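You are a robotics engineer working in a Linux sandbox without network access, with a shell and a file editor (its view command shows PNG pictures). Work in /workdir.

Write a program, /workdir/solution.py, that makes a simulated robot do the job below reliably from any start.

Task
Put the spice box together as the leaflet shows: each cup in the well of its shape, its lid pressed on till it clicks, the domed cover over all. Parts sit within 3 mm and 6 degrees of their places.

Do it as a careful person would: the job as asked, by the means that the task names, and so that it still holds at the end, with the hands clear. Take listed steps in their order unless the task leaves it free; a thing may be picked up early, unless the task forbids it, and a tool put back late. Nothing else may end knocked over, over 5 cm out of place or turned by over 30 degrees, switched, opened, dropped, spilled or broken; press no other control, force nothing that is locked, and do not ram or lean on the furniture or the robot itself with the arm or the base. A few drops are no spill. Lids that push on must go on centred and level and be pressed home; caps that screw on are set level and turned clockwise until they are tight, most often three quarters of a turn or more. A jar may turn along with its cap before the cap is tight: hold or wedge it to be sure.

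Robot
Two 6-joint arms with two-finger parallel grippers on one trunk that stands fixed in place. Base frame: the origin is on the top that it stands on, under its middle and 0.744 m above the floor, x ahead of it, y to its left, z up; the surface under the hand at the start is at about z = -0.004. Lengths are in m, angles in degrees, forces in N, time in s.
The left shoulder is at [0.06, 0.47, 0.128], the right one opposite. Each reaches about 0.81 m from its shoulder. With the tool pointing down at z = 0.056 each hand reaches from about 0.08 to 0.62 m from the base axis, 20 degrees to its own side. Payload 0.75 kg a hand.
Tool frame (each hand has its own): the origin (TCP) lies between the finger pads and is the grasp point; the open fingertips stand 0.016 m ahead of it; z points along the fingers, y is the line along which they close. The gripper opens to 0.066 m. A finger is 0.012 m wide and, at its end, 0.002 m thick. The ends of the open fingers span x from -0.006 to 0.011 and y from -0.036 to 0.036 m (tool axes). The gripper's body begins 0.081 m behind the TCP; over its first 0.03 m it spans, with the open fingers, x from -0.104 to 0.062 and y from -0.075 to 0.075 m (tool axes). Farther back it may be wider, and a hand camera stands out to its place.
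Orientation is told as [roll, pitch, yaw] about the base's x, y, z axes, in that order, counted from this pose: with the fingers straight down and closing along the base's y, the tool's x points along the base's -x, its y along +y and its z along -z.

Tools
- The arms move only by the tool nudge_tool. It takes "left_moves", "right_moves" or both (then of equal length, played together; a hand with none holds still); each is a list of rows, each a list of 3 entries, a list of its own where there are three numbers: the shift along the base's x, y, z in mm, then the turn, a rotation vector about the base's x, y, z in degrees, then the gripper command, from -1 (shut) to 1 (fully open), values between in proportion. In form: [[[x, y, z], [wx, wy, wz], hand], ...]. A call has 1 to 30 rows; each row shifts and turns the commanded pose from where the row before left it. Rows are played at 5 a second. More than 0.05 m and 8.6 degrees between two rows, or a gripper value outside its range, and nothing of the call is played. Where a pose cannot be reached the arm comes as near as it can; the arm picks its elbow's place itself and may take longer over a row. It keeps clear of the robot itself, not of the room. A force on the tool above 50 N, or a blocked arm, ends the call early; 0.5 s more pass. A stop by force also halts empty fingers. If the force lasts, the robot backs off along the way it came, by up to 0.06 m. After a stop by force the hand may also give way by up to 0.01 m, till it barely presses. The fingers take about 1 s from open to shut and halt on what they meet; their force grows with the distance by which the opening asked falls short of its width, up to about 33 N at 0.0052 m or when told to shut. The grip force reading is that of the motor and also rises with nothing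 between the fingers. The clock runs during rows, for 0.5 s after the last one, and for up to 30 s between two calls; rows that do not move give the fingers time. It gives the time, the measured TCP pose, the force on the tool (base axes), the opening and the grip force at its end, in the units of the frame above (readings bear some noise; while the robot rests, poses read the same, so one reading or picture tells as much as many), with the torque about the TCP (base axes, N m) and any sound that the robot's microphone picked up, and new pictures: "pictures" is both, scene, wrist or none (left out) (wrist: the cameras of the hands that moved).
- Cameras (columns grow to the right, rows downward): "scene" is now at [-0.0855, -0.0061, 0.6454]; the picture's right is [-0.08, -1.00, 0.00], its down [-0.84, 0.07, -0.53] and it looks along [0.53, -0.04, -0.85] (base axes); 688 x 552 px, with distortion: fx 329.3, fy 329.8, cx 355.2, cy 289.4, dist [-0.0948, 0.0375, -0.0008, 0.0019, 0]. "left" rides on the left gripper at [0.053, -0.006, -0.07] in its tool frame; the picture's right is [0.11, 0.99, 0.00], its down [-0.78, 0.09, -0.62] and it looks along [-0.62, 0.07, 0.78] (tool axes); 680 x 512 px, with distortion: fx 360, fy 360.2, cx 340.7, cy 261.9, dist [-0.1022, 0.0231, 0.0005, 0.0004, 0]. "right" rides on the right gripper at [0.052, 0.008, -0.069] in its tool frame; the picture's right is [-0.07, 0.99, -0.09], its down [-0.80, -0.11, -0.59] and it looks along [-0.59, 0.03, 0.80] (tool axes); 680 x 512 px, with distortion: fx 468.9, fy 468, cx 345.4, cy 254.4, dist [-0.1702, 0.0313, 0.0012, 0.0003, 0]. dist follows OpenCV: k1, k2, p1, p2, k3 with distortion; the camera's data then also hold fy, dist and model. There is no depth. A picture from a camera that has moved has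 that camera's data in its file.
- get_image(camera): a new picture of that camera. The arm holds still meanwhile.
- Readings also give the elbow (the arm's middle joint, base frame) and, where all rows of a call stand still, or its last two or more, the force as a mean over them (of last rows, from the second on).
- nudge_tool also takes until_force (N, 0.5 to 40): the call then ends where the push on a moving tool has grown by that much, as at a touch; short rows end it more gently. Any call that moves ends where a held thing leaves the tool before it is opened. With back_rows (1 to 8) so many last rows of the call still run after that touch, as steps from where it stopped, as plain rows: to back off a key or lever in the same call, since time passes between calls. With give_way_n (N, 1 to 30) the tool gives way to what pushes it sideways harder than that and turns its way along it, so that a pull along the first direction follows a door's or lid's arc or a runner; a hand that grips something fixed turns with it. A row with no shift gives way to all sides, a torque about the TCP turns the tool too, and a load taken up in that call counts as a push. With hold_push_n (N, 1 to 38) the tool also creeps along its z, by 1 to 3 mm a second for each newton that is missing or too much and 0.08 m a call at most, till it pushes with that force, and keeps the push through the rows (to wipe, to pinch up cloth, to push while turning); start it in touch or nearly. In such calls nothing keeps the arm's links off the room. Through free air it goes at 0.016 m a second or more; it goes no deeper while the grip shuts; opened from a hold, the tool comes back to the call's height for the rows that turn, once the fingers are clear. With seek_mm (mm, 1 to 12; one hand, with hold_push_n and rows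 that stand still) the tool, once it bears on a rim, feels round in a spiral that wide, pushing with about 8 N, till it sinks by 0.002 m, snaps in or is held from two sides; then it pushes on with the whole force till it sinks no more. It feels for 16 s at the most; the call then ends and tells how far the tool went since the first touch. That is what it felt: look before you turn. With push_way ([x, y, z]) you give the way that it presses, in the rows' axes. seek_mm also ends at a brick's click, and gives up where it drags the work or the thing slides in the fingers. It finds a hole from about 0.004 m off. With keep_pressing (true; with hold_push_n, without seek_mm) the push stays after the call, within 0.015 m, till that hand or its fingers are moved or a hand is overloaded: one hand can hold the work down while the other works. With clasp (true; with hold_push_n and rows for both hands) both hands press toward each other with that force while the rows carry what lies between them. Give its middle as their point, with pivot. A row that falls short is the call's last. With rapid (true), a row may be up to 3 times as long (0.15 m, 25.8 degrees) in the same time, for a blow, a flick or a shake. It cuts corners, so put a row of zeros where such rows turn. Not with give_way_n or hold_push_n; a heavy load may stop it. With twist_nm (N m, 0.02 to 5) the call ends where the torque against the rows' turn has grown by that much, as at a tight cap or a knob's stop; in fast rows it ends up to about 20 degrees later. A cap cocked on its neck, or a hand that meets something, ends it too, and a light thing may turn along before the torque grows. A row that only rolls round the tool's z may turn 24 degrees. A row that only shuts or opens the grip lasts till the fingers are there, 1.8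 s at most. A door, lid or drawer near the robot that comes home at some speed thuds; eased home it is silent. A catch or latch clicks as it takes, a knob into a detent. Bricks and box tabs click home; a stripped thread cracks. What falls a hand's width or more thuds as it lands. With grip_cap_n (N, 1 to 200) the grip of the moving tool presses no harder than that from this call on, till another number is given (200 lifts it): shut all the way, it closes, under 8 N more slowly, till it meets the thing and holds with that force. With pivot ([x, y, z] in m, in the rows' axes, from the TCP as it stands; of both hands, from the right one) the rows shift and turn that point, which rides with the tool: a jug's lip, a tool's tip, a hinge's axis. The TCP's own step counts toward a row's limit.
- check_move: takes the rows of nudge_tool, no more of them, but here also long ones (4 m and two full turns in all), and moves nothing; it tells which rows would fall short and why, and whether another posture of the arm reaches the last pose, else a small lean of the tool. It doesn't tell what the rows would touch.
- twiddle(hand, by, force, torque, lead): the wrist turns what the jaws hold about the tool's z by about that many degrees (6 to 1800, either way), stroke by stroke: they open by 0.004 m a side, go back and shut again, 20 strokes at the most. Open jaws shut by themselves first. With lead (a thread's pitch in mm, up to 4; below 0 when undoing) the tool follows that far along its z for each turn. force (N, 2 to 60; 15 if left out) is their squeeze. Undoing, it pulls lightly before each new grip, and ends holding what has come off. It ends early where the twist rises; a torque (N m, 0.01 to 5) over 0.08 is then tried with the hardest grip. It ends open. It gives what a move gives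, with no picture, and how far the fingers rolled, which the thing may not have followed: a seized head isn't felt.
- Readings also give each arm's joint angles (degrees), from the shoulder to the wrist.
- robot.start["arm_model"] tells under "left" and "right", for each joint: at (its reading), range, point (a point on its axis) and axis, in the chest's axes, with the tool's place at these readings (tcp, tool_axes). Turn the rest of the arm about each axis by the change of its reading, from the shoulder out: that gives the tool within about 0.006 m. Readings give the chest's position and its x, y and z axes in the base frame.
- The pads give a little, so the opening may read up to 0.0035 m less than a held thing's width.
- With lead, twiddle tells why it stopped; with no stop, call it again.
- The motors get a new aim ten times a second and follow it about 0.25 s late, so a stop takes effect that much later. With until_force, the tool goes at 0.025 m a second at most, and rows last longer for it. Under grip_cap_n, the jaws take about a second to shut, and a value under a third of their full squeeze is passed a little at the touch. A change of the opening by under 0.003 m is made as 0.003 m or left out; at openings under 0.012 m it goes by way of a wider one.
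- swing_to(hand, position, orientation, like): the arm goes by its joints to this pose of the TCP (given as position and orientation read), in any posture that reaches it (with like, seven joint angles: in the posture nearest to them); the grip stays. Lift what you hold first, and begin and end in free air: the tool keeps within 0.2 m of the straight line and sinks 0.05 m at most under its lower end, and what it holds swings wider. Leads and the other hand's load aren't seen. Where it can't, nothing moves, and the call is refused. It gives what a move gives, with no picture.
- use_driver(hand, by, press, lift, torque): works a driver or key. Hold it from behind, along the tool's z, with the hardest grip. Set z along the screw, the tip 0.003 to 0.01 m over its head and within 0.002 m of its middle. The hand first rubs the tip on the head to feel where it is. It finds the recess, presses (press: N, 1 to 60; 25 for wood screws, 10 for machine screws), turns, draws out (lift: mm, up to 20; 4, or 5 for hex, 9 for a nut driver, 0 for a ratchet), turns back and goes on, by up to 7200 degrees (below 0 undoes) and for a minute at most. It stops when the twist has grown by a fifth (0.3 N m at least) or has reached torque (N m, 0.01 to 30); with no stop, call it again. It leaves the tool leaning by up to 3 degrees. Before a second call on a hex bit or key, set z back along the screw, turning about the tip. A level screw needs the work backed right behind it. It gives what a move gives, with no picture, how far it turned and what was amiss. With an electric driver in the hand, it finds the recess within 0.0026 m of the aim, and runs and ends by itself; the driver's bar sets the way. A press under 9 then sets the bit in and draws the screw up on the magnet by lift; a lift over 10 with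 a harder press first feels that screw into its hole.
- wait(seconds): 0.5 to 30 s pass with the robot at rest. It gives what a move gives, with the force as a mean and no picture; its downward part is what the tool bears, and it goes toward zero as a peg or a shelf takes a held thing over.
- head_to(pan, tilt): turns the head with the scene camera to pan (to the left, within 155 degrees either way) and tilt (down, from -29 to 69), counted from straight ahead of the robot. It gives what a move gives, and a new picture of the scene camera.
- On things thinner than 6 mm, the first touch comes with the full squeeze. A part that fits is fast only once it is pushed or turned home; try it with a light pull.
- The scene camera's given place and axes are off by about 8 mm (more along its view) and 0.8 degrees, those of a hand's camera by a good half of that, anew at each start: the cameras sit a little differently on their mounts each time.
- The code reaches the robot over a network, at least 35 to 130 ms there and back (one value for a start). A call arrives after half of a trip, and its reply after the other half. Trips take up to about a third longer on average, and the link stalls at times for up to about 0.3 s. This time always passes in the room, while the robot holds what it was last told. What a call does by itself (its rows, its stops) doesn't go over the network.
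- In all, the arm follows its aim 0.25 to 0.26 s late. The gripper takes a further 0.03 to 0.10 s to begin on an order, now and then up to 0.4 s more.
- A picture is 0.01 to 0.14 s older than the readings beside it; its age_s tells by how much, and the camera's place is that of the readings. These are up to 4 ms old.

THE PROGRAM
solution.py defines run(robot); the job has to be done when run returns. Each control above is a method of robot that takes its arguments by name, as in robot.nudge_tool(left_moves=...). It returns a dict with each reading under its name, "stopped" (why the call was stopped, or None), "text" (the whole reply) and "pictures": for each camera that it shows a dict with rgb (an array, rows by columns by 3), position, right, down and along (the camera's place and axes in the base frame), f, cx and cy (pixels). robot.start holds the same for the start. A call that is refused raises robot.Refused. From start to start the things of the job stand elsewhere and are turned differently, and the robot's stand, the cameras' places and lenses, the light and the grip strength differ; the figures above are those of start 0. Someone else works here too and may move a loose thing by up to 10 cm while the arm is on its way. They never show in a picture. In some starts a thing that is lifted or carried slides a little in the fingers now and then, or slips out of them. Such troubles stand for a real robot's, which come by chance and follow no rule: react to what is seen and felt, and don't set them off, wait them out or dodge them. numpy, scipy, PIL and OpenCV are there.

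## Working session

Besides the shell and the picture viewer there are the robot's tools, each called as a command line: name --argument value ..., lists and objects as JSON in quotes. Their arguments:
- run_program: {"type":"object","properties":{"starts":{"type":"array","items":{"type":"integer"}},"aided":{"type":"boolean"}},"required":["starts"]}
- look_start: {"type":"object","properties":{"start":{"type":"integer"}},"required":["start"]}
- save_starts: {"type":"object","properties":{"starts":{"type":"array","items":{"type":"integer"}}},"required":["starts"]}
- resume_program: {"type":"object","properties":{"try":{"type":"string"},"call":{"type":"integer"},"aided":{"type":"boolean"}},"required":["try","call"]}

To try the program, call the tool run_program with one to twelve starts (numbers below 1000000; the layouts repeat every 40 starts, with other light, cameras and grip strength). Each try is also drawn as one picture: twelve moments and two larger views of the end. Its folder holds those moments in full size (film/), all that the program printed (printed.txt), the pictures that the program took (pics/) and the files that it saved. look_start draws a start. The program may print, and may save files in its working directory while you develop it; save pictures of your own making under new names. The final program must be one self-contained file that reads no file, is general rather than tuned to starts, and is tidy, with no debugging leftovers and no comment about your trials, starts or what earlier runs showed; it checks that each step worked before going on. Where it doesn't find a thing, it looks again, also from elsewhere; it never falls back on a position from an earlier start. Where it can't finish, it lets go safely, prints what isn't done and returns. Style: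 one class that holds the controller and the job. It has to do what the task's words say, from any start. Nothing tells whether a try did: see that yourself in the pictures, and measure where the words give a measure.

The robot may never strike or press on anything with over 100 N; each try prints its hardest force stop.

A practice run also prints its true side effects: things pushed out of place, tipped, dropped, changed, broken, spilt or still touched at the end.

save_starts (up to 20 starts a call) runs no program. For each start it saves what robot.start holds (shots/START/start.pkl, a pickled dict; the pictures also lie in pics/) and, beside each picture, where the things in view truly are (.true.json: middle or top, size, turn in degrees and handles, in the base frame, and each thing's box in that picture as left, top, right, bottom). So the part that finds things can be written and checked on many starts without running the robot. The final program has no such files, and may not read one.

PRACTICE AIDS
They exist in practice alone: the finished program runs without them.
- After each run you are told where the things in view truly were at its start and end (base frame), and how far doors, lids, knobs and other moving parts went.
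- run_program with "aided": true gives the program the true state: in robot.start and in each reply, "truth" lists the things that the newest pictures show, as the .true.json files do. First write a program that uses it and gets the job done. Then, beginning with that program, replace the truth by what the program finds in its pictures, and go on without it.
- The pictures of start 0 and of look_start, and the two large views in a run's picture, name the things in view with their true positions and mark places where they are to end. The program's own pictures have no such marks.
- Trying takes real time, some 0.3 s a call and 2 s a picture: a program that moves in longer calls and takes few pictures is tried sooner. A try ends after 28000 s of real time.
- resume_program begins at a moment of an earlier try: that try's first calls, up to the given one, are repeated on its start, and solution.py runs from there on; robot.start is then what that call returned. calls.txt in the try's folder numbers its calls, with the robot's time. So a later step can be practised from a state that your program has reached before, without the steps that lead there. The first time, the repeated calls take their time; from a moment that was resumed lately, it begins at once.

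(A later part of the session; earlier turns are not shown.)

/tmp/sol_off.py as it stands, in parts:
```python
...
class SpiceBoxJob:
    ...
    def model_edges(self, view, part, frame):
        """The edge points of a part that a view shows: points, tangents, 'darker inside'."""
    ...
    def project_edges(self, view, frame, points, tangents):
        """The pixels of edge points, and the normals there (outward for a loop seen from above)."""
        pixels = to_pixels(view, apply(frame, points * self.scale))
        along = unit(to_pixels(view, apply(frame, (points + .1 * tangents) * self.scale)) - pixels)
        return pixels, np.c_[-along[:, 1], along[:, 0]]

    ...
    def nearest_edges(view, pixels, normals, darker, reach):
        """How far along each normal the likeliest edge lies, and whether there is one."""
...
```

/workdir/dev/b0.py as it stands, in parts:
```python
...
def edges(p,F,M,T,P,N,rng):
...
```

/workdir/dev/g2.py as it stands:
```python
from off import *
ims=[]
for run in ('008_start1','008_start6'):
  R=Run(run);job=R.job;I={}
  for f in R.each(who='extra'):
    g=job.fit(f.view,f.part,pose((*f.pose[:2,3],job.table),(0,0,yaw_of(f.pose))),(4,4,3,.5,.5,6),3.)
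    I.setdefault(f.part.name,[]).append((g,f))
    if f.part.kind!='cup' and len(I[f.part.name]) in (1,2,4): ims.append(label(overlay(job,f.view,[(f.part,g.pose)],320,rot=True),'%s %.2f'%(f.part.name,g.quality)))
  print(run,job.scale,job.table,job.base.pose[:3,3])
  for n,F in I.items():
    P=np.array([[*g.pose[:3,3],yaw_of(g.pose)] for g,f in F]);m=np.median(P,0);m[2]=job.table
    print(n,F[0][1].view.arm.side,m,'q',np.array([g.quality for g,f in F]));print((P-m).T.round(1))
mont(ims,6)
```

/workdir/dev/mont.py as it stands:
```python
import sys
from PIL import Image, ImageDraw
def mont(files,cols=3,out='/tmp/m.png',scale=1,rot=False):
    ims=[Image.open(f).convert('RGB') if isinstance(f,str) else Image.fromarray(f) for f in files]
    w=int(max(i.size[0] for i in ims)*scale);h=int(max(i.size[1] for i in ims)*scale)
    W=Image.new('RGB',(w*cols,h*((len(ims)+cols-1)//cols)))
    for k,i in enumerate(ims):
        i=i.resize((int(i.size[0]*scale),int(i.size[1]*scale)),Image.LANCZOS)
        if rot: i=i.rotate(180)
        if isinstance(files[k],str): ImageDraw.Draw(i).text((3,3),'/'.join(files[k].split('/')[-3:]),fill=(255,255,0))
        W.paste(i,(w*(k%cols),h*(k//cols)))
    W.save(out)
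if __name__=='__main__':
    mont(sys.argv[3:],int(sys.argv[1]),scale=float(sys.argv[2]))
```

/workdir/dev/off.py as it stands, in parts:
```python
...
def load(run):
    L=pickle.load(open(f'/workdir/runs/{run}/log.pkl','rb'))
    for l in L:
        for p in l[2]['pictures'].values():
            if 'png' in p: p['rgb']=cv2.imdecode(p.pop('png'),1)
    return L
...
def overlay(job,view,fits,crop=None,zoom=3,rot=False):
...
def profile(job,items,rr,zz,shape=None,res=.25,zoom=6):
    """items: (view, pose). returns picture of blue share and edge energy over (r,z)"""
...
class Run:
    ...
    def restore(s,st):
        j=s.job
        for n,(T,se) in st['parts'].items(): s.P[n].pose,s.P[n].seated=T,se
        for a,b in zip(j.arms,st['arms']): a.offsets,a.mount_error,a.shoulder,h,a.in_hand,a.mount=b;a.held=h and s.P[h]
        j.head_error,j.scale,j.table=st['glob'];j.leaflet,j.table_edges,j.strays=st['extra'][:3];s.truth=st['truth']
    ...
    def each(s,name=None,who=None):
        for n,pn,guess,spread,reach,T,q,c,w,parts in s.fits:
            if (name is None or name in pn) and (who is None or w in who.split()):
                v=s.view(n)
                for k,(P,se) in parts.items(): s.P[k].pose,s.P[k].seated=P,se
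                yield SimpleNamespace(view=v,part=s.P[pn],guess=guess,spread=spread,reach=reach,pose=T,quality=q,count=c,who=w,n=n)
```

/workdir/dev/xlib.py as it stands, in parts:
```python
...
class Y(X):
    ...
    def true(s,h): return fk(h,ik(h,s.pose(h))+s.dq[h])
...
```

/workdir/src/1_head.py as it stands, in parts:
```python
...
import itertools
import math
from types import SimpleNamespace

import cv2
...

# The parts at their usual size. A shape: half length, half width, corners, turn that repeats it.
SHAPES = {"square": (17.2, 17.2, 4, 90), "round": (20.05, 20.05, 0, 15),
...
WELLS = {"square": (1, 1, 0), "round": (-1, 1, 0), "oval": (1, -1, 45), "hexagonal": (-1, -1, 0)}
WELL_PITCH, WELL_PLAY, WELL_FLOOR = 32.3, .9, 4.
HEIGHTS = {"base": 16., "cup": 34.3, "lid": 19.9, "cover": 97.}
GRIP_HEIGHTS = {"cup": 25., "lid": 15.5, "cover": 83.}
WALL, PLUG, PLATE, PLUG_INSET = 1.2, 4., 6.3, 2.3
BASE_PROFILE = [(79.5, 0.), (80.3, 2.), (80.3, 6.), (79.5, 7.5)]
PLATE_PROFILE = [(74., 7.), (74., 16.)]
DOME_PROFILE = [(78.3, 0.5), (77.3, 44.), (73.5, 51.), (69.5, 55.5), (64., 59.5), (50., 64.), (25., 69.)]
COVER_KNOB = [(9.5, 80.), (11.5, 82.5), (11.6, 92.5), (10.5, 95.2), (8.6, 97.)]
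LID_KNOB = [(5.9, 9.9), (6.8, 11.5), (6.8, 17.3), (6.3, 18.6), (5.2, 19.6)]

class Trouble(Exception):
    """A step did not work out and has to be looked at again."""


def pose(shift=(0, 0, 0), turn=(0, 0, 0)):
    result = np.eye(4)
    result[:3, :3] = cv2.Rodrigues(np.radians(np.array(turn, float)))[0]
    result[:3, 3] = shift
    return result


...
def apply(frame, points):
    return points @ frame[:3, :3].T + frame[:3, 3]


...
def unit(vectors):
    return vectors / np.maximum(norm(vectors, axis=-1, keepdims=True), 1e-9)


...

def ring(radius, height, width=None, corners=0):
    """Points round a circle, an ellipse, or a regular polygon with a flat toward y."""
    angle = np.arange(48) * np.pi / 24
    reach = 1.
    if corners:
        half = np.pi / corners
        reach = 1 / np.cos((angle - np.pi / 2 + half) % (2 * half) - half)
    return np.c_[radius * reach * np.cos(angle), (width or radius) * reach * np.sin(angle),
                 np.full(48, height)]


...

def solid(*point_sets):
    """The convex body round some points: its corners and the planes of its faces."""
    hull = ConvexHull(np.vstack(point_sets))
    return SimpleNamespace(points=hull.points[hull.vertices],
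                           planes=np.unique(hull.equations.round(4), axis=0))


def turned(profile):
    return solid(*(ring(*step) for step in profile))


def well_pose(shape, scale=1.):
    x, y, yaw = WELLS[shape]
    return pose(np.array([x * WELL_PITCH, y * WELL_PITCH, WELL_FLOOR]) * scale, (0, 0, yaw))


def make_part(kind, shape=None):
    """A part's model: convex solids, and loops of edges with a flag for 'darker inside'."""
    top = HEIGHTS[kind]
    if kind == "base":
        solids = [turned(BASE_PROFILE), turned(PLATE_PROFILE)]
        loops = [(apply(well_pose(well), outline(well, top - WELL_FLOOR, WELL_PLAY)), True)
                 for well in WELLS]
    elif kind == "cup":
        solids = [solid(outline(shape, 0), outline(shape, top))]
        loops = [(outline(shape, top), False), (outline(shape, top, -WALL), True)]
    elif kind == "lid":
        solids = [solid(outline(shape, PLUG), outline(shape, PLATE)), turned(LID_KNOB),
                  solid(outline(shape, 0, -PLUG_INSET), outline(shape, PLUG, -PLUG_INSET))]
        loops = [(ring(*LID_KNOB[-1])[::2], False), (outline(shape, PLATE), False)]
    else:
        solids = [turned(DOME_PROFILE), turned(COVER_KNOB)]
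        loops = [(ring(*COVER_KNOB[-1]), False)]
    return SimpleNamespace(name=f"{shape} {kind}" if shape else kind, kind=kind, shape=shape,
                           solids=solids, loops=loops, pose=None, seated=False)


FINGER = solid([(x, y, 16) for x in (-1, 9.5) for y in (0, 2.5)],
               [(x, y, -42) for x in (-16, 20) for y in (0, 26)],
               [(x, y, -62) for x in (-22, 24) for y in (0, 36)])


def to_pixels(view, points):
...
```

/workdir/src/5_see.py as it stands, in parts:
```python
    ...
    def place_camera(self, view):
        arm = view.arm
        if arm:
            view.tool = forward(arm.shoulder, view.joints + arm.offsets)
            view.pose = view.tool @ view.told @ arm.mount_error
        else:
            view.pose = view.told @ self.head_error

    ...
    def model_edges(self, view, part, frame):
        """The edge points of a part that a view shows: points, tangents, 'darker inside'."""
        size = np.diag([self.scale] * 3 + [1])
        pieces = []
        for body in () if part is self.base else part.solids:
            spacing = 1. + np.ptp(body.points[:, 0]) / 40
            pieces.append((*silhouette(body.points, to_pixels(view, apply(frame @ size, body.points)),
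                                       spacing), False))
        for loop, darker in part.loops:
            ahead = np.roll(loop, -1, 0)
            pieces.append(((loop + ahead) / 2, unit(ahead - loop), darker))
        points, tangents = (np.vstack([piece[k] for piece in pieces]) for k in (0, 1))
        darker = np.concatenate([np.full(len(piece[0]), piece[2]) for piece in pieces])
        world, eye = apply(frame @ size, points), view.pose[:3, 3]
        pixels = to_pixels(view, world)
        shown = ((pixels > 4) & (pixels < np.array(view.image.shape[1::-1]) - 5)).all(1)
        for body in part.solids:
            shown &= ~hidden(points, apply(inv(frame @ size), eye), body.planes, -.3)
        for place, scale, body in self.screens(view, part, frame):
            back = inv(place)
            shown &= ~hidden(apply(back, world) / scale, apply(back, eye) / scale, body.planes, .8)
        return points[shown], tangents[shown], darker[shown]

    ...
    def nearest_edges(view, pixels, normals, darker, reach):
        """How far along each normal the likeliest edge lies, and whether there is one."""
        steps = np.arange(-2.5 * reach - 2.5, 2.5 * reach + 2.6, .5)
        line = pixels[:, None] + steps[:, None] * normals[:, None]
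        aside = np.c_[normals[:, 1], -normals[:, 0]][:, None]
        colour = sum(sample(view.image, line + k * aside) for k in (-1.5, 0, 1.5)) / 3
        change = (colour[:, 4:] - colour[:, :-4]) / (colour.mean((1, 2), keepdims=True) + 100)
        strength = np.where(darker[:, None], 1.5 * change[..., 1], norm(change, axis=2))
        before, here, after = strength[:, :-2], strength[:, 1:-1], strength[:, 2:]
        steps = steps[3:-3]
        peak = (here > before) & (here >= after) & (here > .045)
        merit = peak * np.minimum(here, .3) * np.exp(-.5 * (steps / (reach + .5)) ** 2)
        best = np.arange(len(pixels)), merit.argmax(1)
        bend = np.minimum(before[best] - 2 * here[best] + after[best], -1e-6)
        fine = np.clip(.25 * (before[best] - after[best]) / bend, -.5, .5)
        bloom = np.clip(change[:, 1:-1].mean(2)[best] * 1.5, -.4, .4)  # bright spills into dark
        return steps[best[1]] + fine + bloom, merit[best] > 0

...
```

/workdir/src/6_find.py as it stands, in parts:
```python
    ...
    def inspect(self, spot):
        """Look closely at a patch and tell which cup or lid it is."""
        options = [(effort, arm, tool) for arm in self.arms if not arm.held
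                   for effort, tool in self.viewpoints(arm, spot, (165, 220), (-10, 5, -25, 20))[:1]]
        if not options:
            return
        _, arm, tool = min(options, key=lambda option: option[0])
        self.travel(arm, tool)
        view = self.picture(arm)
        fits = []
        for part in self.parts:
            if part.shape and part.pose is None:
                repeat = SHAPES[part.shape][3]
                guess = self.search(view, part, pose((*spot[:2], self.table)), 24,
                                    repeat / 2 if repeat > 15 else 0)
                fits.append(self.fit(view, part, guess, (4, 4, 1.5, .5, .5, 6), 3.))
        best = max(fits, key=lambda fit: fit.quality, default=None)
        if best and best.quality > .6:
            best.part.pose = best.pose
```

```bash
cd /workdir/dev && python3 - <<'E'
s=open('../src/1_head.py').read()
a=s.index('# The parts at their usual size.');b=s.index('WELLS = ')
s=s[:a]+'''# The parts at their usual size. A shape: half length, half width, corners, greatest radius,
# the turn that repeats it and the turn between two ways to grip it.
Shape = namedtuple("Shape", "length width corners radius repeat grip_step")
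SHAPES = {"square": Shape(17.1, 17.1, 4, 23.2, 90, 90), "round": Shape(19.95, 19.95, 0, 20, 15, 15),
          "oval": Shape(22.3, 15.6, 0, 22.3, 180, 90), "hexagonal": Shape(18.5, 18.5, 6, 21.3, 60, 60)}
'''+s[b:]
s=s.replace('import math\n','import math\nfrom collections import namedtuple\n')
s=s.replace('32.3, .9, 4.','32.3, 1., 4.').replace('"cup": 34.3, "lid": 19.9','"cup": 34.05, "lid": 19.7').replace('WALL, PLUG, PLATE, PLUG_INSET = 1.2, 4., 6.3, 2.3','WALL, PLUG, PLATE = 1.2, 4., 6.5')
a=s.index('def ring(');b=s.index('def solid(')
s=s[:a]+'''def ring(radius, height):
    return np.c_[radius * np.cos(ROUND), radius * np.sin(ROUND), np.full(len(ROUND), height)]


def outline(shape, height, grow=0.):
    """Points round an ellipse, or round a polygon with blunt corners and a flat toward y."""
    length, width, corners, radius, _, _ = SHAPES[shape]
    if not corners:
        return ring(1, height) * (length + grow, width + grow, 1)
    half = np.pi / corners
    off_flat = (ROUND - np.pi / 2 + half) % (2 * half) - half
    return ring(np.minimum((width + grow) / np.cos(off_flat), radius + grow), height)


'''+s[b:]
s=s.replace('\n\nclass Trouble','ROUND = np.arange(48) * np.pi / 24\n\n\nclass Trouble')
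a=s.index('def make_part(');b=s.index('FINGER = ')
s=s[:a]+'''def make_part(kind, shape=None):
    """A part's model: convex solids, those of them whose outline shows, and loops of edges.

    A loop's sense is 1 if it is darker inside, -1 if it is mostly redder inside, else 0.
    """
    top = HEIGHTS[kind]
    if kind == "base":
        solids = [turned(BASE_PROFILE), turned(PLATE_PROFILE)]
        outlined = solids[:1]
        loops = [(apply(well_pose(well), outline(well, top - WELL_FLOOR, WELL_PLAY)), 1)
                 for well in WELLS]
    elif kind == "cup":
        solids = outlined = [solid(outline(shape, 0), outline(shape, top))]
        loops = [(outline(shape, top), 0), (outline(shape, top, -WALL), 1)]
    elif kind == "lid":
        solids = [solid(outline(shape, PLUG), outline(shape, PLATE)), turned(LID_KNOB)]
        outlined = solids[1:]
        loops = [(ring(*LID_KNOB[-1])[::2], 0), (outline(shape, PLATE, .2), -1)]
    else:
        solids = outlined = [turned(DOME_PROFILE), turned(COVER_KNOB)]
        loops = [(ring(*COVER_KNOB[-1]), 0)]
    return SimpleNamespace(name=f"{shape} {kind}" if shape else kind, kind=kind, shape=shape,
                           solids=solids, outlined=outlined, loops=loops, pose=None, seated=False)


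'''+s[b:]
open('../src/1_head.py','w').write(s)
s=open('../src/5_see.py').read()
s=s.replace("() if part is self.base else part.solids","part.outlined").replace("spacing), False))","spacing), 0))").replace("points, tangents, 'darker inside'","points, tangents and senses").replace('darker','sense')
s=s.replace('''            ahead = np.roll(loop, -1, 0)
            pieces.append(((loop + ahead) / 2, unit(ahead - loop), sense))''','''            step = np.roll(loop, -1, 0) - loop
            pieces += [(loop + share * step, unit(step), sense)
                       for share in ((.25, .75) if sense < 0 else (.5,))]''')
s=s.replace("np.where(sense[:, None], 1.5","np.where(sense[:, None] > 0, 1.5")
s=s.replace('''        best = np.arange(len(pixels)), merit.argmax(1)''','''        merit[(sense[:, None] < 0) & (change[:, 1:-1, 0] > -.04)] *= .3
        best = np.arange(len(pixels)), merit.argmax(1)''')
open('../src/5_see.py','w').write(s)
s=open('../src/6_find.py').read()
s=s.replace("SHAPES[part.shape][3]","SHAPES[part.shape].repeat")
open('../src/6_find.py','w').write(s)
E
sed -i 's/;print((P-m).T.round(1))/;print("    ",(P-m)[:,2].round(1),norm((P-m)[:,:2],axis=1).round(1))/' g2.py; python3 g2.py
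cat > g4.py <<'E'
from off import *
ims=[];PR=[]
for run in ('008_start1','008_start6'):
  R=Run(run);job=R.job;F=list(R.each(who='calibration_views'));R.restore(R.end)
  for p in job.parts[1:]: p.pose=None
  for f in F: job.place_camera(f.view)
  it=[(f.view,job.base.pose) for f in F]
  PR+=profile(job,it,(68,86),(-3,20),zoom=5)
  for f in F[1::8][:2]: ims.append(overlay(job,f.view,[(job.base,job.base.pose)],720,rot=True))
mont(PR,4,'/tmp/m2.png');mont(ims,2)
E
python3 g4.py
```

```text
008_start1 1.0025806144859535 -5.9194557485328705 [330.34 -57.24  -5.92]
cover right [ 333.99 -347.48   -5.92    1.82] q [0.95 0.86 0.88 0.89 0.83 0.82 0.84 0.88 0.83 0.86]
     [ 2.1 -0.5 -0.7  1.8  0.9 -0.6  1.5 -1.3 -0.7 -0.1] [0.4 3.1 2.  0.3 0.7 1.4 0.6 3.7 3.4 4. ]
square lid left [355.31 296.29  -5.92  40.68] q [0.94 0.97 0.96 0.98 0.99]
     [-0.3 -0.4  0.  -0.7  0.1] [0.3 0.6 0.7 0.4 0.3]
oval lid right [ 161.45 -224.93   -5.92   -6.17] q [0.98 0.98 0.96 0.99 0.97]
     [ 0.4 -0.3 -0.2 -0.1 -0.1] [0.3 0.2 0.2 0.1 0. ]
square cup left [194.59  69.4   -5.92 -19.78] q [0.94 0.99 0.92 0.95 1.  ]
     [-0.9 -0.4 -0.3 -0.7 -0.1] [0.7 0.7 0.  1.9 0.8]
round cup right [441.88 -29.85  -5.92   2.81] q [0.97 0.97 0.86 0.9  0.97]
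     [ 0.6  0.4  0.3 -0.1 -0.2] [0.3 0.1 0.2 0.8 0.5]
oval cup left [384.39 146.49  -5.92  -5.65] q [0.99 0.85 0.92 0.96 0.97]
     [-0.2 -1.9  0.4  0.5 -1.3] [0.8 3.9 0.2 0.1 4.4]
round lid right [ 134.13 -325.21   -5.92   -0.25] q [0.94 1.   0.98 0.96 0.92]
     [ 0.4 -0.5 -0.2 -0.2 -0.3] [0.2 0.4 0.2 0.  0.2]
008_start6 0.9905058638966067 -3.1696103920941727 [233.82   5.47  -3.17]
cover right [ 354.86 -285.51   -3.17    1.32] q [0.85 0.81 0.85 0.87 0.86 0.91 0.88 0.91 0.85 0.89]
     [ 0.  -3.5 -2.  -1.9 -0.2  0.2 -2.1 -2.4 -2.6 -1.4] [0.6 4.3 4.7 4.  0.4 0.5 4.3 3.6 3.2 0.5]
square lid right [ 346.51 -143.55   -3.17  -27.16] q [0.96 0.98 0.99 0.94 0.98]
     [-1.1 -2.1 -1.1 -1.  -3. ] [0.2 0.4 0.8 0.2 1.6]
oval lid left [117.06 324.89  -3.17  85.32] q [0.93 0.97 1.   0.97 0.97]
     [ 0.7  1.1 -0.4 -0.2  0.3] [0.3 0.  0.2 0.6 0.2]
square cup left [312.07 231.53  -3.17 -22.29] q [0.9  0.94 0.86 0.94 0.93]
     [ 0.7  1.   0.4  0.4 -0.4] [0.1 1.1 0.3 1.1 2.1]
round cup left [238.73 284.15  -3.17   0.91] q [0.98 0.98 0.88 0.95 0.99]
     [0.6 0.4 0.4 0.2 0.3] [0.2 0.4 0.2 1.1 0.2]
oval cup right [418.68 -23.73  -3.17  28.21] q [0.9  0.19 0.09 0.23 0.  ]
     [-1.3 -0.5 -0.1 -1.4 -0. ] [ 1.3 10.3  6.6  6.2  9.1]
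round lid right [  73.25 -343.95   -3.17   -1.15] q [0.98 0.97 0.97 0.97 0.98]
     [ 0.2  0.1 -0.   0.3  0.1] [0.  0.1 0.  0.3 0.4]
```

View /tmp/m.png

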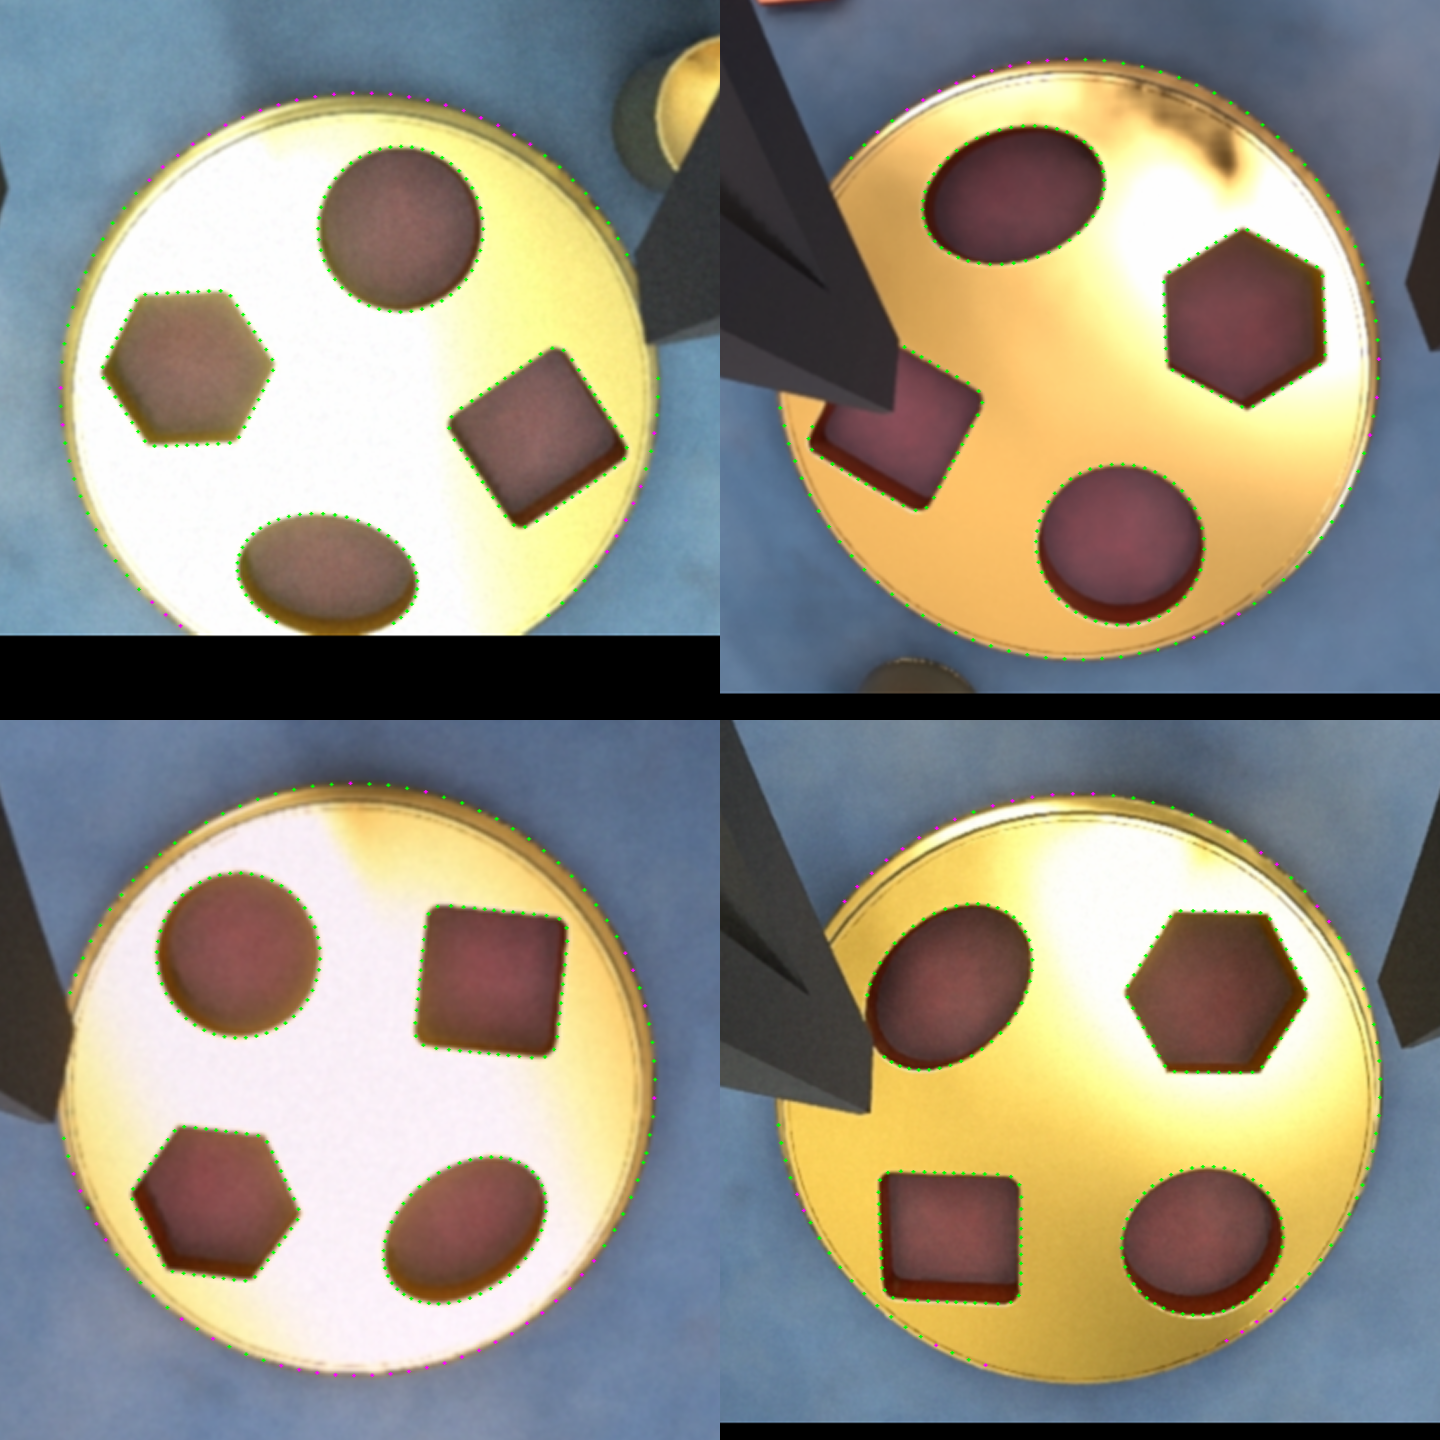

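View /tmp/m2.png

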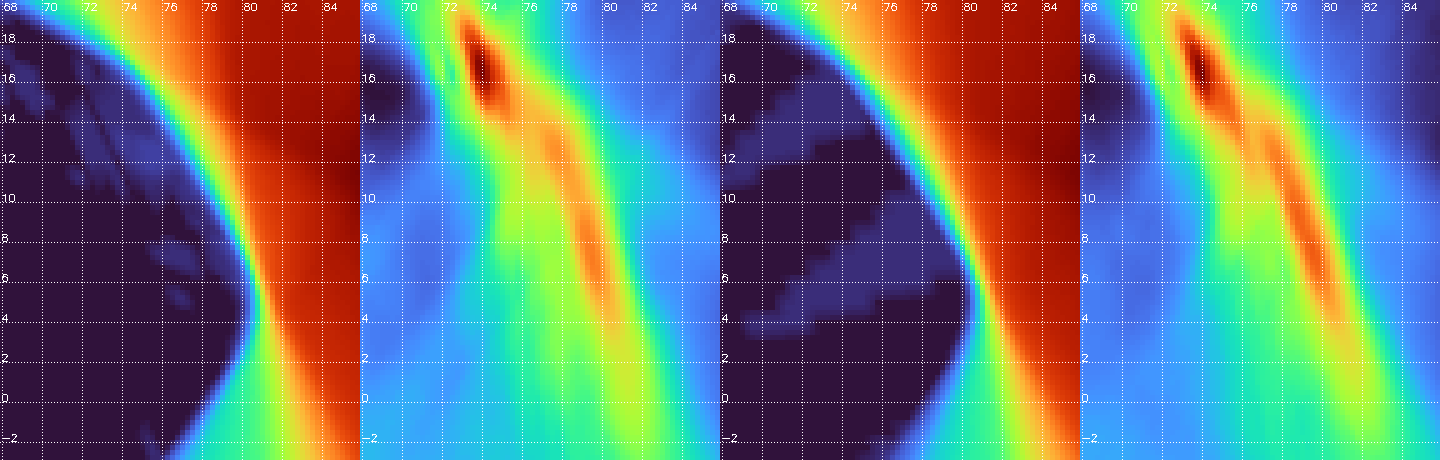

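```bash
cd /workdir/dev && python3 - <<'E'
s=open('../src/1_head.py').read()
s=s.replace("outlined = solids[:1]\n","outlined = [turned(BASE_PROFILE + PLATE_PROFILE)]\n")
open('../src/1_head.py','w').write(s)
E
cat > g5.py <<'E'
import off
from off import *
from scipy.optimize import minimize
G=off.__dict__
def cost(job,q,items,reach,free):
    c=0
    for v,T in items:
        P,Tn,D=job.model_edges(v,q,T)
        if q.kind=='base': k=D==0;P,Tn,D=P[k],Tn[k],D[k]
        u,nn=job.project_edges(v,T,P,Tn);ms,fo=job.nearest_edges(v,u,nn,D,reach)
        w=fo/(1+ms**2/reach**2);sh=np.linalg.solve((nn.T*w)@nn+np.eye(2)*3,(nn.T*w)@ms)*free;ms=ms-nn@sh
        c+=np.mean(np.where(fo,ms**2/(ms**2+reach**2*.5),1))+.01*sh@sh
    return c/len(items)
run=sys.argv[1]
R=Run(run);job=R.job;F=list(R.each(who='calibration_views'));C=list(R.each('cover','extra'));R.restore(R.end)
for p in job.parts[1:]: p.pose=None
for f in F: job.place_camera(f.view)
def cb(v,reach):
    G['BASE_PROFILE']=[(79+v[0],0),(80+v[1],1.5),(80+v[1],4.5+v[2]),(79+v[1],6.5+v[2])];G['PLATE_PROFILE']=[(74+v[3],7),(74+v[3],16)]
    return cost(job,make_part('base'),[(f.view,job.base.pose) for f in F],reach,0)
m=np.median([f.pose[:2,3] for f in C],0);K0=np.array(COVER_KNOB)
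def cc(v,reach):
    G['DOME_PROFILE']=[(78.3+v[0],1+v[1]),(77.3+v[2],44+2*v[3]),(73.5+v[4],51+v[4]),(69.5+v[5],55.5+v[5]),(64,59.5+v[6]),(50,64+v[7]),(25,69+v[7])];G['COVER_KNOB']=[tuple(k) for k in K0+[v[8]*.3,v[9]]]
    return cost(job,make_part('cover'),[(f.view,pose((m[0]+v[10],m[1]+v[11],job.table+v[12]))) for f in C],reach,1)
for f,n,N in ((cb,4,90),(cc,13,450)):
    v=np.zeros(n)
    for reach in (2.,1.): v=minimize(f,v,args=(reach,),method='Nelder-Mead',options=dict(maxfev=N,adaptive=True,initial_simplex=np.vstack([v,v+np.eye(n)*-.4*reach]))).x
    print(run,'%.2f -> %.2f'%(f(v*0,1.),f(v,1.)),v,flush=True)
E
export OMP_NUM_THREADS=1; (python3 g5.py 008_start1 & python3 g5.py 008_start6; wait)
python3 - <<'E'
import json,glob
for s in range(20):
    T=json.load(open(glob.glob(f'/workdir/shots/{s}/pics/*scene.true.json')[0]))
    T=T['things'] if isinstance(T,dict) and 'things' in T else T
    print(s,' '.join('%s(%d,%d|%d)'%(t['name'].split()[0][:2]+t['name'].split()[-1][0],t['centre'][0]*1000,t['centre'][1]*1000,t['size'][2]*1000) for t in T))
E
```

```text
0 spb(155,-7|16) roc(219,346|33) sqc(90,151|33) hec(314,13|33) ovc(294,220|33) doc(272,-248|95) rol(170,233|19) sql(152,-274|19) hel(305,-45|19) ovl(51,-289|19) lel(508,73|261)
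1 spb(331,-61|16) roc(442,-34|34) sqc(195,66|34) hec(474,17|34) ovc(385,142|34) doc(334,-351|97) rol(134,-328|20) sql(357,293|20) hel(282,-193|20) ovl(161,-228|20) lel(603,-193|268)
2 spb(408,-74|16) roc(176,330|34) sqc(364,270|34) hec(399,124|34) ovc(206,71|34) doc(403,-314|96) rol(223,-403|20) sql(241,-126|20) hel(423,376|20) ovl(219,-2|20) lel(632,-61|270)
3 spb(94,153|16) roc(408,281|33) sqc(277,164|33) hec(353,341|33) ovc(409,84|33) doc(317,-162|95) rol(244,368|19) sql(51,-143|19) hel(210,14|19) ovl(-14,-171|19) lel(620,-40|256)
4 spb(360,15|16) roc(100,171|35) sqc(325,174|35) hec(507,302|35) ovc(461,155|35) doc(244,-203|98) rol(187,-27|20) sql(350,-342|20) hel(24,-183|20) ovl(159,349|20) lel(568,-125|251)
5 spb(341,-96|16) roc(175,-69|35) sqc(201,275|35) hec(344,93|35) ovc(217,87|35) doc(365,-365|99) rol(127,49|20) sql(183,-345|20) hel(199,335|20) ovl(71,-280|20) lel(591,-26|286)
6 spb(232,6|16) roc(239,284|34) sqc(312,231|34) hec(58,147|34) ovc(415,-25|34) doc(350,-286|96) rol(69,-342|20) sql(343,-144|20) hel(200,-289|20) ovl(118,326|20) lel(559,-49|268)
7 spb(337,19|16) roc(374,328|34) sqc(412,380|34) hec(462,277|34) ovc(263,203|34) doc(265,-304|96) rol(145,-105|19) sql(142,118|19) hel(369,-164|19) ovl(483,185|19) lel(626,2|270)
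8 spb(282,104|16) roc(184,278|35) sqc(416,29|35) hec(412,331|35) ovc(367,247|35) doc(397,-170|99) rol(85,-126|20) sql(446,265|20) hel(170,10|20) ovl(314,-291|20) lel(620,148|265)
9 spb(216,76|16) roc(189,210|34) sqc(241,284|34) hec(168,355|34) ovc(335,283|34) doc(343,-283|96) rol(283,-105|19) sql(386,52|19) hel(217,-319|19) ovl(362,207|19) lel(594,-72|256)
10 spb(353,17|17) roc(166,60|36) sqc(370,215|36) hec(-2,208|36) ovc(18,107|36) doc(419,-319|101) rol(158,-96|21) sql(179,287|21) hel(123,-183|21) ovl(431,-187|21) lel(576,125|270)
11 spb(371,-91|16) roc(420,70|34) sqc(383,180|34) hec(160,149|34) ovc(224,274|34) doc(332,-371|97) rol(157,-152|20) sql(5,-223|20) hel(118,-228|20) ovl(174,24|20) lel(605,-139|268)
12 spb(298,51|16) roc(146,258|34) sqc(448,435|34) hec(384,225|34) ovc(472,156|34) doc(451,-231|97) rol(97,-228|20) sql(108,34|20) hel(433,285|20) ovl(396,-58|20) lel(640,98|246)
13 spb(438,17|16) roc(430,135|33) sqc(384,230|33) hec(413,367|33) ovc(342,431|33) doc(365,-189|95) rol(267,42|19) sql(292,-13|19) hel(178,-350|19) ovl(189,189|19) lel(639,10|267)
14 spb(433,-60|16) roc(221,-65|35) sqc(246,183|35) hec(504,112|35) ovc(220,350|35) doc(478,-332|99) rol(177,-238|20) sql(239,-317|20) hel(274,-406|20) ovl(387,146|20) lel(665,135|245)
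15 spb(316,-23|16) roc(239,118|34) sqc(441,-95|34) hec(385,189|34) ovc(302,154|34) doc(394,-296|96) rol(140,66|20) sql(145,183|20) hel(147,-127|20) ovl(287,-183|20) lel(608,20|285)
16 spb(284,-16|16) roc(414,-193|35) sqc(77,297|35) hec(235,-163|35) ovc(109,201|35) doc(419,-445|99) rol(261,244|20) sql(124,-235|20) hel(278,-484|20) ovl(410,-252|20) lel(554,-19|262)
17 spb(344,-58|16) roc(213,129|33) sqc(509,40|33) hec(290,138|33) ovc(251,362|33) doc(486,-288|95) rol(84,-220|19) sql(190,-132|19) hel(324,-467|19) ovl(430,171|19) lel(671,-8|251)
18 spb(361,-8|16) roc(402,268|34) sqc(338,203|34) hec(484,12|34) ovc(396,152|34) doc(412,-271|96) rol(130,-231|20) sql(145,-117|20) hel(262,150|20) ovl(159,38|20) lel(637,-77|267)
19 spb(299,2|17) roc(456,-109|35) sqc(277,170|35) hec(455,73|35) ovc(500,147|35) doc(366,-275|100) rol(195,-287|20) sql(228,-469|20) hel(316,364|20) ovl(175,71|20) lel(613,-113|253)Traceback (most recent call last):
  File "/workdir/dev/g5.py", line 27, in <module>
    for reach in (2.,1.): v=minimize(f,v,args=(reach,),method='Nelder-Mead',options=dict(maxfev=N,adaptive=True,initial_simplex=np.vstack([v,v+np.eye(n)*-.4*reach]))).x
                            ~~~~~~~~^^^^^^^^^^^^^^^^^^^^^^^^^^^^^^^^^^^^^^^^^^^^^^^^^^^^^^^^^^^^^^^^^^^^^^^^^^^^^^^^^^^^^^^^^^^^^^^^^^^^^^^^^^^^^^^^^^^^^^^^^^^^^^^^^^
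    res = _minimize_neldermead(fun, x0, args, callback, bounds=bounds,
                               **options)
    fsim[k] = func(sim[k])
              ~~~~^^^^^^^^
    fx = function(np.copy(x), *(wrapper_args + args))
  File "/workdir/dev/g5.py", line 20, in cb
    return cost(job,make_part('base'),[(f.view,job.base.pose) for f in F],reach,0)
  File "/workdir/dev/g5.py", line 10, in cost
    u,nn=job.project_edges(v,T,P,Tn);ms,fo=job.nearest_edges(v,u,nn,D,reach)
                                           ~~~~~~~~~~~~~~~~~^^^^^^^^^^^^^^^^
  File "/tmp/sol_off.py", line 566, in nearest_edges
    colour = sum(sample(view.image, line + k * aside) for k in (-1.5, 0, 1.5)) / 3
             ~~~^^^^^^^^^^^^^^^^^^^^^^^^^^^^^^^^^^^^^^^^^^^^^^^^^^^^^^^^^^^^^^
  File "/tmp/sol_off.py", line 566, in <genexpr>
    colour = sum(sample(view.image, line + k * aside) for k in (-1.5, 0, 1.5)) / 3
                 ~~~~~~^^^^^^^^^^^^^^^^^^^^^^^^^^^^^^
  File "/tmp/sol_off.py", line 213, in sample
    return cv2.remap(image, pixels.astype(np.float32), None, cv2.INTER_LINEAR)
           ~~~~~~~~~^^^^^^^^^^^^^^^^^^^^^^^^^^^^^^^^^^^^^^^^^^^^^^^^^^^^^^^^^^
cv2.error: OpenCV(4.12.0) /io/opencv/modules/imgproc/src/imgwarp.cpp:1703: error: (-215:Assertion failed) !_map1.empty() in function 'remap'

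Traceback (most recent call last):
  File "/workdir/dev/g5.py", line 27, in <module>
    for reach in (2.,1.): v=minimize(f,v,args=(reach,),method='Nelder-Mead',options=dict(maxfev=N,adaptive=True,initial_simplex=np.vstack([v,v+np.eye(n)*-.4*reach]))).x
                            ~~~~~~~~^^^^^^^^^^^^^^^^^^^^^^^^^^^^^^^^^^^^^^^^^^^^^^^^^^^^^^^^^^^^^^^^^^^^^^^^^^^^^^^^^^^^^^^^^^^^^^^^^^^^^^^^^^^^^^^^^^^^^^^^^^^^^^^^^^
  File "/workdir/dev/g5.py", line 20, in cb
    return cost(job,make_part('base'),[(f.view,job.base.pose) for f in F],reach,0)
  File "/workdir/dev/g5.py", line 10, in cost
    u,nn=job.project_edges(v,T,P,Tn);ms,fo=job.nearest_edges(v,u,nn,D,reach)
                                           ~~~~~~~~~~~~~~~~~^^^^^^^^^^^^^^^^
  File "/tmp/sol_off.py", line 566, in nearest_edges
    colour = sum(sample(view.image, line + k * aside) for k in (-1.5, 0, 1.5)) / 3
             ~~~^^^^^^^^^^^^^^^^^^^^^^^^^^^^^^^^^^^^^^^^^^^^^^^^^^^^^^^^^^^^^^
  File "/tmp/sol_off.py", line 566, in <genexpr>
    colour = sum(sample(view.image, line + k * aside) for k in (-1.5, 0, 1.5)) / 3
                 ~~~~~~^^^^^^^^^^^^^^^^^^^^^^^^^^^^^^
  File "/tmp/sol_off.py", line 213, in sample
    return cv2.remap(image, pixels.astype(np.float32), None, cv2.INTER_LINEAR)
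           ~~~~~~~~~^^^^^^^^^^^^^^^^^^^^^^^^^^^^^^^^^^^^^^^^^^^^^^^^^^^^^^^^^^
cv2.error: OpenCV(4.12.0) /io/opencv/modules/imgproc/src/imgwarp.cpp:1703: error: (-215:Assertion failed) !_map1.empty() in function 'remap'
```

```bash
cd /workdir/dev && sed -i 's/^for p in job.parts\[1:\]: p.pose=None/B=job.base.pose\nfor p in job.parts: p.pose=None/; s/(f.view,job.base.pose)/(f.view,B)/' g5.py && export OMP_NUM_THREADS=1 OPENBLAS_NUM_THREADS=1; (python3 g5.py 008_start1 & python3 g5.py 008_start6; wait) 2>&1 | tail -8
```

```text
008_start1 0.52 -> 0.40 [-1.53 -0.43  2.19  0.57]
008_start6 0.47 -> 0.39 [-1.   -0.59  2.54  0.45]
008_start1 0.49 -> 0.31 [-0.12 -1.23  0.59 -0.15  0.76  0.34  0.4  -1.06 -0.57 -0.34 -0.06  0.41  0.52]
008_start6 0.56 -> 0.32 [-0.46  0.44  0.69 -0.09 -0.27 -0.03 -0.17 -0.01 -0.61 -0.42  0.11  0.07 -0.64]
```

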